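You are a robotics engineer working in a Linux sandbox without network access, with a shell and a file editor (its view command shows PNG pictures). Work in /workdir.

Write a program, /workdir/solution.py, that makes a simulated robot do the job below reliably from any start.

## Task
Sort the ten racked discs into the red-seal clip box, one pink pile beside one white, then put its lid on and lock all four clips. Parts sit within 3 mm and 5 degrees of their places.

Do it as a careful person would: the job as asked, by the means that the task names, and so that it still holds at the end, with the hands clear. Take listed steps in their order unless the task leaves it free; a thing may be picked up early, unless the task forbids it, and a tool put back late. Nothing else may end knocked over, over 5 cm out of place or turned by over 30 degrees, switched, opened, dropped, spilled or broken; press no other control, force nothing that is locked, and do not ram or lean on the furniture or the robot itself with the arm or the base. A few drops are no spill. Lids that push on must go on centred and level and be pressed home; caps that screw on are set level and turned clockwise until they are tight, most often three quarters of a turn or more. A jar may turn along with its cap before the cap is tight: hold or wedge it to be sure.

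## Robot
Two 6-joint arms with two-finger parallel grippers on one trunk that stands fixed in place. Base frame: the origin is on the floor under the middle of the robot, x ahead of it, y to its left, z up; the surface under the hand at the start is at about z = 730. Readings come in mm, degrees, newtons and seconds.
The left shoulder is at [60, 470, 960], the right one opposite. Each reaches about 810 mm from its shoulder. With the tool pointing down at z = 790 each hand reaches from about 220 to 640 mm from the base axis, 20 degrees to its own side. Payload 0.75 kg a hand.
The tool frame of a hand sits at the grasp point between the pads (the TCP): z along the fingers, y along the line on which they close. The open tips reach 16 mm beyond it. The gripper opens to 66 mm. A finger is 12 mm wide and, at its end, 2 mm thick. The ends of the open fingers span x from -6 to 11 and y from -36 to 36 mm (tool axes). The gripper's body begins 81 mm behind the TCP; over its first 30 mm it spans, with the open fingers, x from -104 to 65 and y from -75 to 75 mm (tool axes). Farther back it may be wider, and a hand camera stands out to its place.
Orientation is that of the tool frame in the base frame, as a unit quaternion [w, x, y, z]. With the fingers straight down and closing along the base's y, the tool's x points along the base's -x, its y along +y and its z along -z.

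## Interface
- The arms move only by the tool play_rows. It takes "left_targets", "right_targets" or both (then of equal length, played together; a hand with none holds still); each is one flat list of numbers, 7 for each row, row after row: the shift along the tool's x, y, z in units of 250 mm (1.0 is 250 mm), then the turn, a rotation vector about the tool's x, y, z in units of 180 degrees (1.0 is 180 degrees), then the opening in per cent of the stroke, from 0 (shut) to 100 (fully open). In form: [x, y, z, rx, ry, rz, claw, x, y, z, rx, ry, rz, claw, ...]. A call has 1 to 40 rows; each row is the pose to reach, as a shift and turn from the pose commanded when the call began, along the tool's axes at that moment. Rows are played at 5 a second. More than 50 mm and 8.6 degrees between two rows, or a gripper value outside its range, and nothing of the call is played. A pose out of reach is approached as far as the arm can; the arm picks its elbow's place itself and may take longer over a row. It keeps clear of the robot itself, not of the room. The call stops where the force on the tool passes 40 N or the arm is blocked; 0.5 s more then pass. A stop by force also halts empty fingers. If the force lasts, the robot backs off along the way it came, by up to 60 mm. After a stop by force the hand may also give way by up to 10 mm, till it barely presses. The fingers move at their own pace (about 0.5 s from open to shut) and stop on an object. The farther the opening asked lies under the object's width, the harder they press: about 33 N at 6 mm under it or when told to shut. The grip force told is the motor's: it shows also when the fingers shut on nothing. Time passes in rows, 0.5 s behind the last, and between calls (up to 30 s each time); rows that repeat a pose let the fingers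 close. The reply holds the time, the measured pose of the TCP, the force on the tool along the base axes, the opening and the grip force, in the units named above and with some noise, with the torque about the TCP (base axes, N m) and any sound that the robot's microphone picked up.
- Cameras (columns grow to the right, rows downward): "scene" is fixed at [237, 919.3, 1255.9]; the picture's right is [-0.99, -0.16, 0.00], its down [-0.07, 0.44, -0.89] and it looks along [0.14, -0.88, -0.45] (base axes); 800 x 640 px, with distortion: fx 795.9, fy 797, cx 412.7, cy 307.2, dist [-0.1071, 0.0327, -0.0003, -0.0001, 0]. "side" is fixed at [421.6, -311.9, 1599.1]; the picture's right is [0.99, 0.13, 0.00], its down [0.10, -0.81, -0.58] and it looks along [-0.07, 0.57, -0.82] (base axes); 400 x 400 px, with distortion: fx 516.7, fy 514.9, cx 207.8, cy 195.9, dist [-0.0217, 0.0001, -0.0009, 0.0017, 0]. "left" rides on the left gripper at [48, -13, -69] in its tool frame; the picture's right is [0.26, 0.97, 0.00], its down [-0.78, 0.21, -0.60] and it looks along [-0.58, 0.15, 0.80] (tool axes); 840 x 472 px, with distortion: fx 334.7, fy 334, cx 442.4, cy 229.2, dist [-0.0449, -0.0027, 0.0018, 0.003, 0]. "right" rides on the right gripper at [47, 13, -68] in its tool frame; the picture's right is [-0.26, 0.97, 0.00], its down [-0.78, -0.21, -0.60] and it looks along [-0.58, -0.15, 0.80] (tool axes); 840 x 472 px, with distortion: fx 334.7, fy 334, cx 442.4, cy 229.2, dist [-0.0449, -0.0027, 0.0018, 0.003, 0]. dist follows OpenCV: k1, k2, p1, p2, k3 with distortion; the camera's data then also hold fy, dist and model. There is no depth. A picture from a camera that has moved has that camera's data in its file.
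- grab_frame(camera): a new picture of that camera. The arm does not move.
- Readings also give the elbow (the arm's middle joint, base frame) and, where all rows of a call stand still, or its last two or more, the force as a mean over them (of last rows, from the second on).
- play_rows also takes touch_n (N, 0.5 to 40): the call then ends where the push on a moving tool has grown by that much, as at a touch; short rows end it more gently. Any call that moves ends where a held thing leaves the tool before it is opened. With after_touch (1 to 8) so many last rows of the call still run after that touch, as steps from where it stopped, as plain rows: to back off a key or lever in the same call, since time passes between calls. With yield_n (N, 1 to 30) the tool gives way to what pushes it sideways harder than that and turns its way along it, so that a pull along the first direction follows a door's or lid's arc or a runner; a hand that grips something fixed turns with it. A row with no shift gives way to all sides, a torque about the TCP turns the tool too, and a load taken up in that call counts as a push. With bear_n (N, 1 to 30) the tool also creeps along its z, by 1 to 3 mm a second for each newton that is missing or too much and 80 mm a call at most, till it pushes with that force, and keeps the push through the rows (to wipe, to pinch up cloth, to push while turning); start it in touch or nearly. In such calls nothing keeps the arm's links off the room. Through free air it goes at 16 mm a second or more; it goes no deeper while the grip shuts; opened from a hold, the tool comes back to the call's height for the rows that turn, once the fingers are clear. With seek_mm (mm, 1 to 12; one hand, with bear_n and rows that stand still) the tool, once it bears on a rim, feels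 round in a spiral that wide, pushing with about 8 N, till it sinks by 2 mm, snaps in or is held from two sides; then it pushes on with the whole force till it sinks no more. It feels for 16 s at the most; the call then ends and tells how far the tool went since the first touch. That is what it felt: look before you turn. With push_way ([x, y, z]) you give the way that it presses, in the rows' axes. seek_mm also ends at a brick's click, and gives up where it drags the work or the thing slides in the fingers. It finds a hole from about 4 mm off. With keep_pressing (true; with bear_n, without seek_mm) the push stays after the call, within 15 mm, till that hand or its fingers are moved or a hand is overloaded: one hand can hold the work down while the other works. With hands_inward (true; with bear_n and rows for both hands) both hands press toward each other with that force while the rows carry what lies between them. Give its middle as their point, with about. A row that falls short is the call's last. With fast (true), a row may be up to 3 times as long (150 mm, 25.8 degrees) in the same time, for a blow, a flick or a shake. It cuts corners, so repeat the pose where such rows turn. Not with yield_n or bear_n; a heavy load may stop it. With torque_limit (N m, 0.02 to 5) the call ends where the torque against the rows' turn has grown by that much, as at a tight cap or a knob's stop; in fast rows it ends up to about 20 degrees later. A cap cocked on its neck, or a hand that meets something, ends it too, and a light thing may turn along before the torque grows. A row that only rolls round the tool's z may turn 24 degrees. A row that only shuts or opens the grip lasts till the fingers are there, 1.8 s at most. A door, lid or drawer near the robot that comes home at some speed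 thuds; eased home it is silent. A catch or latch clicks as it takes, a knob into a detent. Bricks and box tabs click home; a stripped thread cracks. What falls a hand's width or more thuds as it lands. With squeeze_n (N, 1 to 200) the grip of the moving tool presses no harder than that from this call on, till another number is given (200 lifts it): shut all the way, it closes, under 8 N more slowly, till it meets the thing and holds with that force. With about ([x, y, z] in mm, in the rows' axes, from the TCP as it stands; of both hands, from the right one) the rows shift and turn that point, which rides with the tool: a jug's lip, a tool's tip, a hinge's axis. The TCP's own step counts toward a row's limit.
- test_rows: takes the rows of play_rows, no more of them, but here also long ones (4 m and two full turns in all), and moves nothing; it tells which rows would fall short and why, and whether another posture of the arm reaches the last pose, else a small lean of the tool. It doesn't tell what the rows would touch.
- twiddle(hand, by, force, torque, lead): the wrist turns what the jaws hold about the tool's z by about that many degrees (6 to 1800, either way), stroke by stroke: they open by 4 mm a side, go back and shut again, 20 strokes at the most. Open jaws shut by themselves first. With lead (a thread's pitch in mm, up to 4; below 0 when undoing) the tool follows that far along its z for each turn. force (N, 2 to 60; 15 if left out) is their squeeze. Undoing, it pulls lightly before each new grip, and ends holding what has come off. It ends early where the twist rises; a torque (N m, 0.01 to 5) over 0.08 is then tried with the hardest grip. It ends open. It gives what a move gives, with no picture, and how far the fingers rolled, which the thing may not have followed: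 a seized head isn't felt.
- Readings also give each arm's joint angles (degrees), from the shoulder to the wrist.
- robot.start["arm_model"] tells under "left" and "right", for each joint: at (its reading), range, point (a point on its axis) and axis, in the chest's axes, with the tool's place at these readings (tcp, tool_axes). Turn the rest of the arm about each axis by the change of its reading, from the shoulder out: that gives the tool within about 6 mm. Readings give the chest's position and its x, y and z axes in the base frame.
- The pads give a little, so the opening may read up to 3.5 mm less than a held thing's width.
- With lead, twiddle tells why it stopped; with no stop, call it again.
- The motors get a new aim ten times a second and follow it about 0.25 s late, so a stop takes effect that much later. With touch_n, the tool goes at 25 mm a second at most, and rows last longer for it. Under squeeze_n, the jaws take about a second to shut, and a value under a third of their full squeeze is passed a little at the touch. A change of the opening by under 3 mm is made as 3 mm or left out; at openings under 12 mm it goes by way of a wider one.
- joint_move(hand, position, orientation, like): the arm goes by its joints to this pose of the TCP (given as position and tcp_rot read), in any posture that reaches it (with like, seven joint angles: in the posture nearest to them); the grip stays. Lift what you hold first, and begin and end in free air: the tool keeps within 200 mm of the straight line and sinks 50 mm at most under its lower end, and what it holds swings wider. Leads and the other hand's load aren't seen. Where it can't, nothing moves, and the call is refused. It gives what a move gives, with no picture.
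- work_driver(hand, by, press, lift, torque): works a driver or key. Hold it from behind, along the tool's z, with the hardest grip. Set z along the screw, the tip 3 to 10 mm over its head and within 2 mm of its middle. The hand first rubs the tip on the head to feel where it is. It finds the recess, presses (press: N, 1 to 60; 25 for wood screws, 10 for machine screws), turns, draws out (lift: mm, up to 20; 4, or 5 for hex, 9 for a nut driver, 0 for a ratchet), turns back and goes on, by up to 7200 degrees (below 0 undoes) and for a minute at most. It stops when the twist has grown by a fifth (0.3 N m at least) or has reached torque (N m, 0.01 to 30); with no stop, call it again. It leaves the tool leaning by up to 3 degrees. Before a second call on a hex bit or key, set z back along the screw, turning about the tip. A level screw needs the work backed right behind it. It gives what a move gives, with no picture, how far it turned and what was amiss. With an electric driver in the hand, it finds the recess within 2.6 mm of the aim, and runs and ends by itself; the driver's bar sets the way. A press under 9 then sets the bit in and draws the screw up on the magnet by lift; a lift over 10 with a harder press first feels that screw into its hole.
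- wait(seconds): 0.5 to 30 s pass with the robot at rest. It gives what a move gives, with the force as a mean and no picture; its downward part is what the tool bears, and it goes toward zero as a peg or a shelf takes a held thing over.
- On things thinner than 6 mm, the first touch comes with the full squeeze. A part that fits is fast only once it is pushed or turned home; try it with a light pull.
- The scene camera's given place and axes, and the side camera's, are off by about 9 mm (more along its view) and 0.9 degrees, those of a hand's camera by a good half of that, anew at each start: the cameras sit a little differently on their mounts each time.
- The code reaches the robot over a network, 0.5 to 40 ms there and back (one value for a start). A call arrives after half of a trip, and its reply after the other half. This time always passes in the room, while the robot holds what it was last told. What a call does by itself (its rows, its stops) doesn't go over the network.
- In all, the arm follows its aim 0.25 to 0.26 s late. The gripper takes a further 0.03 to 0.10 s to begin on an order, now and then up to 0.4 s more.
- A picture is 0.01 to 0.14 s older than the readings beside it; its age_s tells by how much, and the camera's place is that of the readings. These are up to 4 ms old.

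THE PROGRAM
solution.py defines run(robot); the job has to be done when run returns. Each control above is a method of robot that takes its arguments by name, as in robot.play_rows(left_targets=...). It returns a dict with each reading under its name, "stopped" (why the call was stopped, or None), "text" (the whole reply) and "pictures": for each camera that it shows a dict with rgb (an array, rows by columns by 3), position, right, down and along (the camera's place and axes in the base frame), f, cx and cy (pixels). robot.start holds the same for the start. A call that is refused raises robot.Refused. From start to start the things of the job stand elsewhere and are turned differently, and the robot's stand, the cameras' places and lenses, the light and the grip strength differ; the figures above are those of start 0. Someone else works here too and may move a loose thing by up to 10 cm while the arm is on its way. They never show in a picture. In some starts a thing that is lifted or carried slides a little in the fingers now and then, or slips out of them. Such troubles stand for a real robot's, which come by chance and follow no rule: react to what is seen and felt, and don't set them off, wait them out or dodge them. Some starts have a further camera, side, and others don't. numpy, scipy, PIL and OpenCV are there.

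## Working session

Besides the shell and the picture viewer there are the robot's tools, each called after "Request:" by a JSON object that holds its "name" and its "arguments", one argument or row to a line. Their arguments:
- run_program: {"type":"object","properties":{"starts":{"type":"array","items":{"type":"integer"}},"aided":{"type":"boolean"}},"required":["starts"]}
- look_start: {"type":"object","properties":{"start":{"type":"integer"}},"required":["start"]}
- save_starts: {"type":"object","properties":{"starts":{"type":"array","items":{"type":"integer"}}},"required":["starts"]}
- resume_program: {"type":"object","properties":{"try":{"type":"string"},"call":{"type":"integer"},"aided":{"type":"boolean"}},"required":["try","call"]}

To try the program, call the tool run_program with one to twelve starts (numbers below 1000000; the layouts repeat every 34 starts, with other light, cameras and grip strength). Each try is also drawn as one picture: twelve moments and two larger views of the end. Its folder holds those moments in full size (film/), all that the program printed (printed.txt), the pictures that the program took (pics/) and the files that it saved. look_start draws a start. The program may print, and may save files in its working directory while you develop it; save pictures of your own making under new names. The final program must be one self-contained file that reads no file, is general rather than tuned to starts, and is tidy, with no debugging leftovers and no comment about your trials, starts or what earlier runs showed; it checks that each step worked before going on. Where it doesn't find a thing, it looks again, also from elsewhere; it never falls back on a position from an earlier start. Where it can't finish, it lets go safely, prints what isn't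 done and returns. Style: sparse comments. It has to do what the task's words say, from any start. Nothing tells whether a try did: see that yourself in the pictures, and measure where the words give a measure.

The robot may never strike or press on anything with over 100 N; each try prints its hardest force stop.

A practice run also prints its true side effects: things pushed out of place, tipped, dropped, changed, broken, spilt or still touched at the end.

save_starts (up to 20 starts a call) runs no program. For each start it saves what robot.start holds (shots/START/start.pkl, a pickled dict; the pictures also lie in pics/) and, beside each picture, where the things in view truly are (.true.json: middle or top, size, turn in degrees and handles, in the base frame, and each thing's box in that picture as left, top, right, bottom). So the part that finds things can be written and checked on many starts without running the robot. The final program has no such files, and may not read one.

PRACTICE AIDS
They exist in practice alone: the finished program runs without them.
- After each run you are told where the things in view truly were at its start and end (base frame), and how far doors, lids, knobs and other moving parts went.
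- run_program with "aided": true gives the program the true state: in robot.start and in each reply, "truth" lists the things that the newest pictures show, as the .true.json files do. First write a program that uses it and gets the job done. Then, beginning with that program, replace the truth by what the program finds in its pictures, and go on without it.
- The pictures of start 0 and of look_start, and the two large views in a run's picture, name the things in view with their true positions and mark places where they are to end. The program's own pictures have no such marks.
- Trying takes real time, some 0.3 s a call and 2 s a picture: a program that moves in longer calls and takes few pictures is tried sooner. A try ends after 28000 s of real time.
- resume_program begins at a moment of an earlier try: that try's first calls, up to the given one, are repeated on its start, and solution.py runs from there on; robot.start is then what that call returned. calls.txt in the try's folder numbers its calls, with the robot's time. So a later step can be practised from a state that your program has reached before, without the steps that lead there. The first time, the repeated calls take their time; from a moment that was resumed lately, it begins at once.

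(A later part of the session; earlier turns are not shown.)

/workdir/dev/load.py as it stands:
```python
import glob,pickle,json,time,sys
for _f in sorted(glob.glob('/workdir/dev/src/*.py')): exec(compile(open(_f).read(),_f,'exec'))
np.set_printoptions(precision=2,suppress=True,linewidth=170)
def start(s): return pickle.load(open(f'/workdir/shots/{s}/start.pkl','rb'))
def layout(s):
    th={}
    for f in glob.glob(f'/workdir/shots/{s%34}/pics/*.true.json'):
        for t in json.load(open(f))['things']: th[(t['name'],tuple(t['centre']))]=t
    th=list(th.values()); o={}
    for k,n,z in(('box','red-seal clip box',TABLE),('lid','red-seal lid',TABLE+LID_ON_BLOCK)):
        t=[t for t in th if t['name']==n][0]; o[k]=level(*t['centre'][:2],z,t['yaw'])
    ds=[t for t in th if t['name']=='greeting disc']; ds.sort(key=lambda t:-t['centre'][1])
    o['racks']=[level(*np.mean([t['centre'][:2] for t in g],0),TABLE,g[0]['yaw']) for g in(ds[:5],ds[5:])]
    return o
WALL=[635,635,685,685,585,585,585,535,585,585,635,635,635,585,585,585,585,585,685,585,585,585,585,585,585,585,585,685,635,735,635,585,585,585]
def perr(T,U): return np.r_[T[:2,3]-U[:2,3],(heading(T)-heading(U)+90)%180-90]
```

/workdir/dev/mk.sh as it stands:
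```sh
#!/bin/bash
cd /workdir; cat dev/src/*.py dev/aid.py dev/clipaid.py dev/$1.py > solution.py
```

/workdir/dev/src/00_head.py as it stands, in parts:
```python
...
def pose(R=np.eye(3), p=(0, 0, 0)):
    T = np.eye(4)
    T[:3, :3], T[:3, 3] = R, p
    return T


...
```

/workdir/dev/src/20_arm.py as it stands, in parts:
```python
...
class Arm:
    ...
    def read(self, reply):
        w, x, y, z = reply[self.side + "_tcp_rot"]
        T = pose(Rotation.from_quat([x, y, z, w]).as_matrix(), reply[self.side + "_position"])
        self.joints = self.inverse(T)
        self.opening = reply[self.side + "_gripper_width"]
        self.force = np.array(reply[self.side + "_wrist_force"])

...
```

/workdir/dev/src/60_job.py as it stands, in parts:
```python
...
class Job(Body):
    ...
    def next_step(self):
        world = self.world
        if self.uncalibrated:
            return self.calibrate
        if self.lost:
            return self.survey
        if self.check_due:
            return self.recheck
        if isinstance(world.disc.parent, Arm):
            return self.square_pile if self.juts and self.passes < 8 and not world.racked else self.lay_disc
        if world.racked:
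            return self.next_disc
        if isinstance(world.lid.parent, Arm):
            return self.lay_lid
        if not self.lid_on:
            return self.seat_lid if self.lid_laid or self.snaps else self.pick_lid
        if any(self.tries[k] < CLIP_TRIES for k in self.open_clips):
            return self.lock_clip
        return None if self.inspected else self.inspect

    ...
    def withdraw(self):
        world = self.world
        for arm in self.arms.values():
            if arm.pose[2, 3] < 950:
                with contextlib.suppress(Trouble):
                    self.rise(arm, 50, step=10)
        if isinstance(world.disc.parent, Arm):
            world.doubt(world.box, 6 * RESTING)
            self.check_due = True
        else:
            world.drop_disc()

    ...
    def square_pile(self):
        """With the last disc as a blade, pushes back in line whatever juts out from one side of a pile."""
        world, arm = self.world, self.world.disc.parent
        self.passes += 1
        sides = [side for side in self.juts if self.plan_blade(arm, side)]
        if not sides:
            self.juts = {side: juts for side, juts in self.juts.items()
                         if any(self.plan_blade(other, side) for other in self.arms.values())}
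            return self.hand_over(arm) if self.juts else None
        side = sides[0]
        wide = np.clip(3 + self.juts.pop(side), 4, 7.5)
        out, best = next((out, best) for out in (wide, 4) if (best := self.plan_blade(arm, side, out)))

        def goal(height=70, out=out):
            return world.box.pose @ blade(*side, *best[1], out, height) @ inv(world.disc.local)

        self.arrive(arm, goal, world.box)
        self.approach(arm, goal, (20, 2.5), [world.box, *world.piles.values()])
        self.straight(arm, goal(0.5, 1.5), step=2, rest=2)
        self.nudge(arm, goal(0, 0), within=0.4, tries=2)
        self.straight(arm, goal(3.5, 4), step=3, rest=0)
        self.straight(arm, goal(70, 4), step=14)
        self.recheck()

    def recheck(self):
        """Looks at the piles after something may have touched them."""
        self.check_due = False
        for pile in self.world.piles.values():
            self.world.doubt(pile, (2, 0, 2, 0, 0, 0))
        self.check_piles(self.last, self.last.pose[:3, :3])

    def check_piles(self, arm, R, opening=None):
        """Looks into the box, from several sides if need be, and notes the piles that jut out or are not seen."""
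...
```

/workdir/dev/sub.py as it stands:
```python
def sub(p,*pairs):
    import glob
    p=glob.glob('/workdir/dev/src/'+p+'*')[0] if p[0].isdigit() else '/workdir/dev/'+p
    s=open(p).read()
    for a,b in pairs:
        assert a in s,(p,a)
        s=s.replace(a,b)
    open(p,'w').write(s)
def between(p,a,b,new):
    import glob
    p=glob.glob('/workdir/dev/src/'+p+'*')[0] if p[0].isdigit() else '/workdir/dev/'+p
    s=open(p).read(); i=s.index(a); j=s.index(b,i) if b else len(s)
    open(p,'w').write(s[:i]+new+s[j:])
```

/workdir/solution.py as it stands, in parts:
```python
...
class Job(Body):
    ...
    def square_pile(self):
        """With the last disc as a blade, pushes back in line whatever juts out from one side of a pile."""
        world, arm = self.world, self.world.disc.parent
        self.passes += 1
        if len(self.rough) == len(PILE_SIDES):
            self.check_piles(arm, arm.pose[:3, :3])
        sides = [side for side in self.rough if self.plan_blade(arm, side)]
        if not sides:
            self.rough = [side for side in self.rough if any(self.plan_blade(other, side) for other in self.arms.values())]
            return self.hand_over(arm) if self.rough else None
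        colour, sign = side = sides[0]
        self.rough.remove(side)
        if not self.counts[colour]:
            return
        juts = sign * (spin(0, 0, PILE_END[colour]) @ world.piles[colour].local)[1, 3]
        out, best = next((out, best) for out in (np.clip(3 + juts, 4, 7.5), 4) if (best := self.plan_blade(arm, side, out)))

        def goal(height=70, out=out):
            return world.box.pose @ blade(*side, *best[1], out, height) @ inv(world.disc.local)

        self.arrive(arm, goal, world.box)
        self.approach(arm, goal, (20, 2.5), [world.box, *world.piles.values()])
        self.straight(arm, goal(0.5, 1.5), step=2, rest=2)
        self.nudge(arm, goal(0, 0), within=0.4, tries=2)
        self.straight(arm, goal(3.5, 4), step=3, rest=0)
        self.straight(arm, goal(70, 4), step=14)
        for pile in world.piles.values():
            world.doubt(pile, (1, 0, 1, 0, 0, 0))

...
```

```bash
cd /workdir; cat > /tmp/e.py <<'E'
exec(open('/workdir/dev/sub.py').read())
sub('60',
('''        if self.check_due:
            return self.recheck
        if isinstance(world.disc.parent, Arm):
''','''        if isinstance(world.disc.parent, Arm):
            if self.check_due:
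                return self.recheck
'''),
("self.passes < 8","self.passes < 6"),
('''        self.recheck()
''','''        self.check_due = True
'''),
('''        """Looks at the piles after something may have touched them."""
        self.check_due = False
''','''        """Looks at the piles after the disc in the hand may have touched them."""
        arm, self.check_due = self.world.disc.parent, False
'''),
("self.check_piles(self.last, self.last.pose[:3, :3])","self.check_piles(arm, arm.pose[:3, :3])"))
E
python3 /tmp/e.py; cat dev/src/00_head.py dev/src/20_arm.py dev/src/40_plan.py
```

```text
"""Sort the racked discs into the clip box, put its lid on and lock the clips.

Lengths are in mm, angles in degrees, poses are 4 x 4 matrices.
"""
import contextlib
import itertools

import cv2
import numpy as np
from scipy.linalg import block_diag
from scipy.ndimage import maximum_filter1d
from scipy.spatial import ConvexHull, distance_matrix
from scipy.spatial.transform import Rotation

inv, norm = np.linalg.inv, np.linalg.norm
X, Y, Z = np.eye(3)
RNG = np.random.default_rng(0)
SIDES = ("left", "right")
TABLE, TABLE_EDGE = 730.0, 250.0
BENCH_EDGE, BENCH_TOP, PRESSED = 185.0, 835.0, 25.0

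DISC_R, DISC_T, DISC_PITCH = 35.0, 1.2, 1.5
SLOTS = (-72.0, -36.0, 0.0, 36.0, 72.0)
RACK = np.array([41.2, 90.3, 27.5])
DISC_IN_RACK = 45.0
BOX = np.array([79.5, 52.0, 60.0])
BOX_FLOOR = 2.2
PILE_X = 35.3
# The lid's frame lies in the plane of its seal.
LID = np.array([82.5, 55.0])
LID_ON_TABLE, LID_ON_BLOCK, LID_ON_BOX = 7.5, 48.25, 63.6
BLOCK = np.array([45.0, 25.0, 45.0])
HINGE = np.array([83.0, 54.4])
FLAP_HALF, FLAP_LENGTH = (28.7, 52.5), 21.0


class Trouble(Exception):
    """A step could not be done."""


# ---------------------------------------------------------------- geometry

def turn(v):
    return Rotation.from_rotvec(np.radians(v)).as_matrix()


def rotvec(R):
    return Rotation.from_matrix(R[:3, :3]).as_rotvec(degrees=True)


def pose(R=np.eye(3), p=(0, 0, 0)):
    T = np.eye(4)
    T[:3, :3], T[:3, 3] = R, p
    return T


def shift(x, y, z):
    return pose(p=(x, y, z))


def up(height):
    return shift(0, 0, height)


def spin(x, y, z):
    return pose(turn((x, y, z)))


def twist(v):
    return pose(turn(v[3:]), v[:3])


def untwist(T):
    return np.r_[T[:3, 3], rotvec(T)]


def apply(T, P):
    return np.asarray(P, float) @ T[:3, :3].T + T[:3, 3]


def unit(v):
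    return v / (norm(v, axis=-1, keepdims=True) + 1e-12)


def heading(T):
    return np.degrees(np.arctan2(T[1, 0], T[0, 0]))


def level(x, y, z, yaw):
    return pose(turn((0, 0, yaw)), (x, y, z))


def adjoint(T):
    """Turns a small motion of a frame into that of a frame which sits at T in it."""
    back, A = T[:3, :3].T, np.zeros((6, 6))
    A[:3, :3] = A[3:, 3:] = back
    A[:3, 3:] = back @ np.radians(np.cross(np.eye(3), T[:3, 3])).T
    return A


def blend(A, B, t):
    R = A[:3, :3] @ turn(t * rotvec(inv(A) @ B))
    return pose(R, A[:3, 3] + t * (B[:3, 3] - A[:3, 3]))


def gap(A, B):
    return norm(A[:3, 3] - B[:3, 3]), norm(rotvec(inv(A) @ B))


def grid(*axes):
    return np.stack(np.meshgrid(*axes, indexing="ij"), -1).reshape(-1, len(axes)).astype(float)


def circle(radius, count):
    a = np.radians((np.arange(count) + 0.5) * 360 / count)
    return radius * np.c_[np.cos(a), 0 * a, np.sin(a)]


DOWN = spin(0, 180, 0)


# -------------------------------------------------------------------- arms

UPPER, FORE, HAND, KINK = np.hypot(300, 60), 300.0, 200.0, np.degrees(np.arctan2(60, 300))
STROKE = 66.0
JOINT_LOW = np.array([-170, -95, 22, -165, 14, -166])
JOINT_HIGH = np.array([170, 72 + KINK, 160, 165, 118, 166])
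JOINT_MIDDLE = np.array([0, 30, 90, 0, 60, 0])
STIFFNESS = np.array([67, 250, 230, 30, 50, 8.0])
# Errors of the readings: joint offsets, joint gains, a shift of the tool, and a rest that varies with posture.
REST_DOUBT = np.array([0.07, 0.06, 0.07, 0.14, 0.14, 0.14])
ARM_DOUBT = np.r_[1.8, 1.2, 1.5, 3.5, 4.0, 3.0, [0.7] * 6, 0.7, 0.7, 3.0, REST_DOUBT]


def about(axis, angle):
    c, s = np.cos(np.radians(angle)), np.sin(np.radians(angle))
    return np.array([[c, 0, s], [0, 1, 0], [-s, 0, c]] if axis == "y" else [[c, -s, 0], [s, c, 0], [0, 0, 1]])


class Arm:
    """Kinematics of one arm, and what is known of how it differs from its readings."""

    def __init__(self, side, start):
        self.side = side
        self.shoulder = np.add(start["chest position"], start["arm_model"][side]["point"][1])
        self.read(start)
        self.command = self.joints.copy()
        self.asked = self.opening
        self.given_mount = inv(self.forward(self.joints)) @ View(side, start["pictures"][side]).given
        self.error = np.zeros(len(ARM_DOUBT))
        self.trim = np.zeros((2, 6))
        self.in_step = False
        self.whim = 0.0

    def read(self, reply):
        w, x, y, z = reply[self.side + "_tcp_rot"]
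        T = pose(Rotation.from_quat([x, y, z, w]).as_matrix(), reply[self.side + "_position"])
        self.joints = self.inverse(T)
        self.opening = reply[self.side + "_gripper_width"]
        self.force = np.array(reply[self.side + "_wrist_force"])

    def elbow(self, q):
        return self.shoulder + about("z", q[0]) @ about("y", q[1])[:, 2] * UPPER

    def forward(self, q):
        R = about("z", q[0]) @ about("y", q[1] + q[2])
        wrist = self.elbow(q) + R[:, 2] * FORE
        R = R @ about("z", q[3]) @ about("y", q[4]) @ about("z", q[5])
        return pose(R, wrist + R[:, 2] * HAND)

    def inverse(self, T):
        """Joint angles with the elbow up; out of reach, those of the stretched arm."""
        w = T[:3, 3] - T[:3, 2] * HAND - self.shoulder
        waist, out = np.degrees(np.arctan2(w[1], w[0])), np.hypot(w[0], w[1])
        bend = np.arccos(np.clip((w @ w - UPPER ** 2 - FORE ** 2) / (2 * UPPER * FORE), -1, 1))
        lean = np.arctan2(out, w[2]) - np.arctan2(FORE * np.sin(bend), UPPER + FORE * np.cos(bend))
        M = (about("z", waist) @ about("y", np.degrees(lean + bend))).T @ T[:3, :3]
        return np.r_[waist, np.degrees([lean, bend, np.arctan2(M[1, 2], M[0, 2]),
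                                        np.arccos(np.clip(M[2, 2], -1, 1)), np.arctan2(M[2, 1], -M[2, 0])])]

    def true_joints(self, q, error):
        return q + error[:6] + error[6:12] * np.radians(q - JOINT_MIDDLE) + error[15:]

    def true_pose(self, q):
        return self.forward(self.true_joints(q, self.error)) @ shift(*self.error[12:15])

    @property
    def pose(self):
        return self.true_pose(self.joints)

    @property
    def stretched(self):
        return self.joints[2] < JOINT_LOW[2]

    def locate(self, change):
        """The tool's true pose with a change to the errors, and how it varies with them."""
        error = self.error + change
        q, end = self.true_joints(self.joints, error), shift(*error[12:15])
        T = self.forward(q) @ end
        J = np.array([untwist(inv(T) @ self.forward(q + 0.01 * e) @ end) / 0.01 for e in np.eye(6)]).T
        return T, np.c_[J, J * np.radians(self.joints - JOINT_MIDDLE), np.eye(6, 3), J]

    def aim(self, T):
        """The readings at which the tool truly has pose T."""
        q = wanted = self.inverse(T @ shift(*-self.error[12:15]))
        for _ in range(2):
            q = q + wanted - self.true_joints(q, self.error)
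        return q

    def reaches(self, q):
        return bool((q > JOINT_LOW).all() and (q < JOINT_HIGH).all())

    def bearing(self, T, force):
        """The command at which the fingertips, held up at pose T, press with this force."""
        q = self.aim(T)
        at = apply(self.forward(q), TIP)
        J = np.array([apply(self.forward(q + 0.01 * e), TIP) - at for e in np.eye(6)]) / np.radians(10)
        return q - self.lags(q).mean(0) + np.degrees(J @ force / STIFFNESS)

    def lags(self, q):
        """How far each joint rests from its command after turning forward, and after turning back."""
        def energy(q):
            T = self.forward(q)
            return 1.2 * self.elbow(q)[2] + 0.5 * apply(T, (0, 0, -HAND))[2] + 0.9 * apply(T, (-8, 0, -110))[2]

        rest = energy(q)
        load = np.array([rest - energy(q + 0.01 * e) for e in np.eye(6)]) / np.radians(0.01) / 300
        middle = np.array([0, 0.22, 0.16, 0, -0.05, 0]) + load * (0, 0.31, 0.21, 2.6, 1.5, 0)
        play = np.array([0.17, 0.4, 0.5, 0.25, 0.27, 0.2]) + load * (0, 0.13, 0, 0, 0, 0)
        return np.array([middle - play, middle + play]) + self.trim

    def commands(self, path):
        """Commands that lead the sticky joints along a path of readings."""
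        q, command, out = self.joints.copy(), self.command.copy(), []
        for i, goal in enumerate(path):
            if i % 4 == 0 or i == len(path) - 1:
                lags = self.lags(goal)
            moves = abs(goal - q) > 0.03
            command = np.where(moves, goal - np.where(goal > q, lags[0], lags[1]), command)
            q = np.where(moves, goal, q)
            out.append(command)
        return out

    def rows(self, commands, openings):
        home = inv(self.forward(self.command))
        rows = []
        for q, opening in zip(commands, openings):
            step = untwist(home @ self.forward(q))
            rows += [*step[:3] / 250, *step[3:] / 180, np.clip(100 * opening / STROKE, 0, 100)]
        return [float(v) for v in rows]


# ---------------------------------------------------------------- planning

class Solid:
    """A convex part that rides with the tool, and the extra room it should be given."""

    def __init__(self, points, room):
        hull = ConvexHull(points)
        self.points, self.room = hull.points[hull.vertices], room
        self.planes = np.unique(hull.equations.round(4), axis=0)

    def distance(self, P):
        return (P @ self.planes[:, :3].T + self.planes[:, 3]).max(1).min()


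FINGER = [Solid(FINGER_HULLS[0], 0), Solid(np.vstack([FINGER_HULLS[1], grid((-28, 24), (2, 30), (-81,))]), 1)]
PALM = [Solid(grid((-22, 22), (-75, 75), (-111, -81)), 6),
        Solid(grid((-38, 38), (-36, 36), (-235, -111)), 6),
        Solid(np.vstack([grid((-125, -90), (-23, 23), (-150, -93)), grid((-20,), (-23, 23), (-150, -110))]), 6),
        Solid(grid((20, 68), (-30, 30), (-100, -62)), 4)]
LID_SHAPE = np.vstack([grid((-1, 1), (-1, 1), (-7.5, 3)) * (*half, 1) for half in
                       (LID, (HINGE[0] + FLAP_LENGTH, FLAP_HALF[0]), (FLAP_HALF[1], HINGE[1] + FLAP_LENGTH))])
DISC_SHAPE = np.vstack([circle(DISC_R, 12) + Y, circle(DISC_R, 12) - Y])


def border(hx, hy, z, step):
    xs, ys = (np.linspace(-h, h, int(2 * h / step) + 2) for h in (hx, hy))
    return np.vstack([grid(xs, (-hy, hy), (z,)), grid((-hx, hx), ys, (z,))])


CLOUDS = {"rack": np.vstack([border(RACK[0] - d, RACK[1], RACK[2], 9) for d in (0, 20)]),
          "box": np.vstack([border(79, 51.5, 60, 5), border(74.4, 46.9, 60, 4), border(73.8, 46.3, 42, 9)]),
          "lid": np.vstack([border(*LID, 3, 7), border(HINGE[0] + FLAP_LENGTH, FLAP_HALF[0] - 8, 3, 9),
                            border(FLAP_HALF[1] - 10, HINGE[1] + FLAP_LENGTH, 3, 9)]),
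          "block": border(*BLOCK, 7),
          "turret": np.vstack([apply(up(z) @ spin(90, 0, 0), circle(r, 40))
                               for z, r in ((-120, 100), *((z, 78) for z in range(-105, 61, 15)))]),
          "disc": np.vstack([circle(DISC_R, 40), circle(22, 14)])}


class Room:
    """What a hand must keep clear of, as the world stands now."""

    def __init__(self, world, skip=(), held=None, pressing=False):
        # The robot keeps its commands clear of its base, and a command that presses lies well below the hand.
        self.bench_top = BENCH_TOP + PRESSED * pressing
        clouds = [grid((BENCH_EDGE,), np.arange(-500, 600, 10), (self.bench_top,))]
        clouds += [arm.shoulder + CLOUDS["turret"] for arm in world.arms.values()]
        clouds += [apply(t.pose, CLOUDS[t.kind]) for t in world.loose
                   if t.local is not None and not isinstance(t.parent, Arm) and t not in skip]
        clouds += [apply(T, CLOUDS["disc"]) for disc, T in world.standing()
                   if disc is not world.current or not isinstance(world.disc.parent, Arm)]
        if world.block_pose is not None:
            clouds.append(apply(world.block_pose, CLOUDS["block"]))
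        self.points, self.to_wall = np.vstack(clouds), -inv(world.wall.pose)[0]
        racks = [rack.pose[1, 3] for rack in world.racks if rack.local is not None]
        self.sides = np.add(sorted(racks) if len(racks) == 2 else (-200, 370), (-100, 100))
        self.load = []
        if held is not None:
            self.load = [Solid(apply(held.local, LID_SHAPE if held.kind == "lid" else DISC_SHAPE), 0)]

    def clearance(self, T, opening):
        P = apply(inv(T), self.points)
        P = np.vstack([P[norm(P - (0, 0, -60), axis=1) < 230], (0, 0, 999)])
        least = np.inf
        for solids, sign, out in ((PALM + self.load, 1, 0), (FINGER, 1, opening / 2), (FINGER, -1, opening / 2)):
            mirror = np.array([1, sign, 1])
            for solid in solids:
                x, y, z = apply(T, (solid.points + out * Y) * mirror).T
                # Cords and fittings may hang on the wall to either side of the work.
                fittings = np.minimum(abs(y - np.clip(y, *self.sides)), 40)
                wall = self.to_wall[0] * x + self.to_wall[1] * y + self.to_wall[3] - fittings
                fixed = np.min([z - TABLE, wall, np.maximum(x - BENCH_EDGE, z - self.bench_top)])
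                least = min(least, min(fixed, solid.distance(P * mirror - out * Y)) - solid.room)
        return least


def crowded(world, thing):
    """Whether a rack, or the lid with the box under it, all but touches something else."""
    own = apply(thing.pose, CLOUDS["box" if thing is world.lid else "rack"])[:, :2]
    others = [apply(t.pose, CLOUDS[t.kind]) for t in world.loose if t is not thing and t.parent is None]
    others = np.vstack([*others, apply(world.block_pose, CLOUDS["block"])])
    return own[:, 0].min() < BENCH_EDGE + 4 or distance_matrix(own, others[:, :2]).min() < 6


def strain(arm, q):
    """How awkward a posture is, and how far it lies from the present one."""
    near_limit = np.maximum(14 - np.minimum(q - JOINT_LOW, JOINT_HIGH - q), 0).sum()
    return 0.5 * near_limit + 0.02 * abs(q[3]) + 0.01 * abs(q[5]) + 0.008 * abs(q - arm.joints).sum()


def choose(arm, room, options, opening, need=2.0, ample=10.0):
    """The best of (cost, poses, plan) options that the arm reaches with room to spare: (cost, plan) or None."""
    ranked = []
    for cost, poses, plan in options:
        postures = []
        for T in poses:
            postures.append(arm.aim(T))
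            if not arm.reaches(postures[-1]):
                break
        else:
            if abs(np.diff(postures, axis=0)).max(initial=0) < 60:
                cost += max(strain(arm, q) for q in postures) + arm.whim * RNG.random()
                ranked.append((cost, poses, plan))
    best = None
    for cost, poses, plan in sorted(ranked, key=lambda option: option[0]):
        if best and cost >= best[0]:
            break
        clearance = np.inf
        for T, width in zip(poses, np.broadcast_to(opening, len(poses))):
            clearance = min(clearance, room.clearance(T, width))
            if clearance < need:
                break
        cost += 10 * max(ample - clearance, 0) / (ample - need)
        if clearance >= need and (best is None or cost < best[0]):
            best = cost, plan
    return best


def joint_path(arm, a, b, step=36.0):
    middle = arm.forward((a + b) / 2)
    length, angle = np.add(gap(arm.forward(a), middle), gap(middle, arm.forward(b)))
    n = int(max(2, np.ceil(length / step), np.ceil(angle / 6.5), np.ceil(abs(b - a).max() / 9)))
    return [a + (b - a) * i / n for i in range(1, n + 1)]


def lifted(arm, T, height, inward):
    """A pose raised by this height, and drawn toward the shoulder by a share of it."""
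    return shift(*height * (Z + inward * unit((arm.shoulder - T[:3, 3]) * (1, 1, 0)))) @ T


def raised(arm, q, height):
    return np.clip(arm.inverse(lifted(arm, arm.forward(q), height, 0.4)), JOINT_LOW, JOINT_HIGH)


def route(arm, room, goal, opening):
    """A path of readings to the goal, as low and direct as leaves room on the way."""
    start = arm.joints
    ends = [room.clearance(arm.true_pose(q), opening) for q in (start, goal)]
    best = None
    for first, last in ((0, 0), (40, 0), (0, 40), (40, 40), (90, 40), (40, 90), (90, 90), (150, 150), (230, 230)):
        stations = [start] + [raised(arm, q, h) for q, h in ((start, first), (goal, last)) if h] + [goal]
        path = [q for a, b in zip(stations, stations[1:]) for q in joint_path(arm, a, b)]
        spare = min(room.clearance(arm.true_pose(q), opening)
                    - min(24, ends[0] - 2 + 2 * (i + 1), ends[1] - 2 + 2 * (len(path) - 1 - i))
                    for i, q in enumerate(path))
        if spare >= 0:
            return path
        if best is None or spare > best[0]:
            best = spare, path
    if best[0] < -14:
        raise Trouble("no clear way for the arm")
    return best[1]


def sighting(R, mount, target, distance, aside):
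    """The tool's pose, turned by R, at which its camera sees the target clear of the fingers."""
    return pose(R, target - R @ (mount[:3, 3] * (1, 0, 1) + distance * unit(np.array([-0.36, aside, 1]))))
```

```bash
cd /workdir; cat dev/src/*.py > solution.py; timeout 500 python3 dev/smoke.py 0 2>&1 | tail -5; dev/mk.sh full
```

```text
0 calls 425 t=454 cpu=7 {'pink': 6, 'white': 4} True [] []
```

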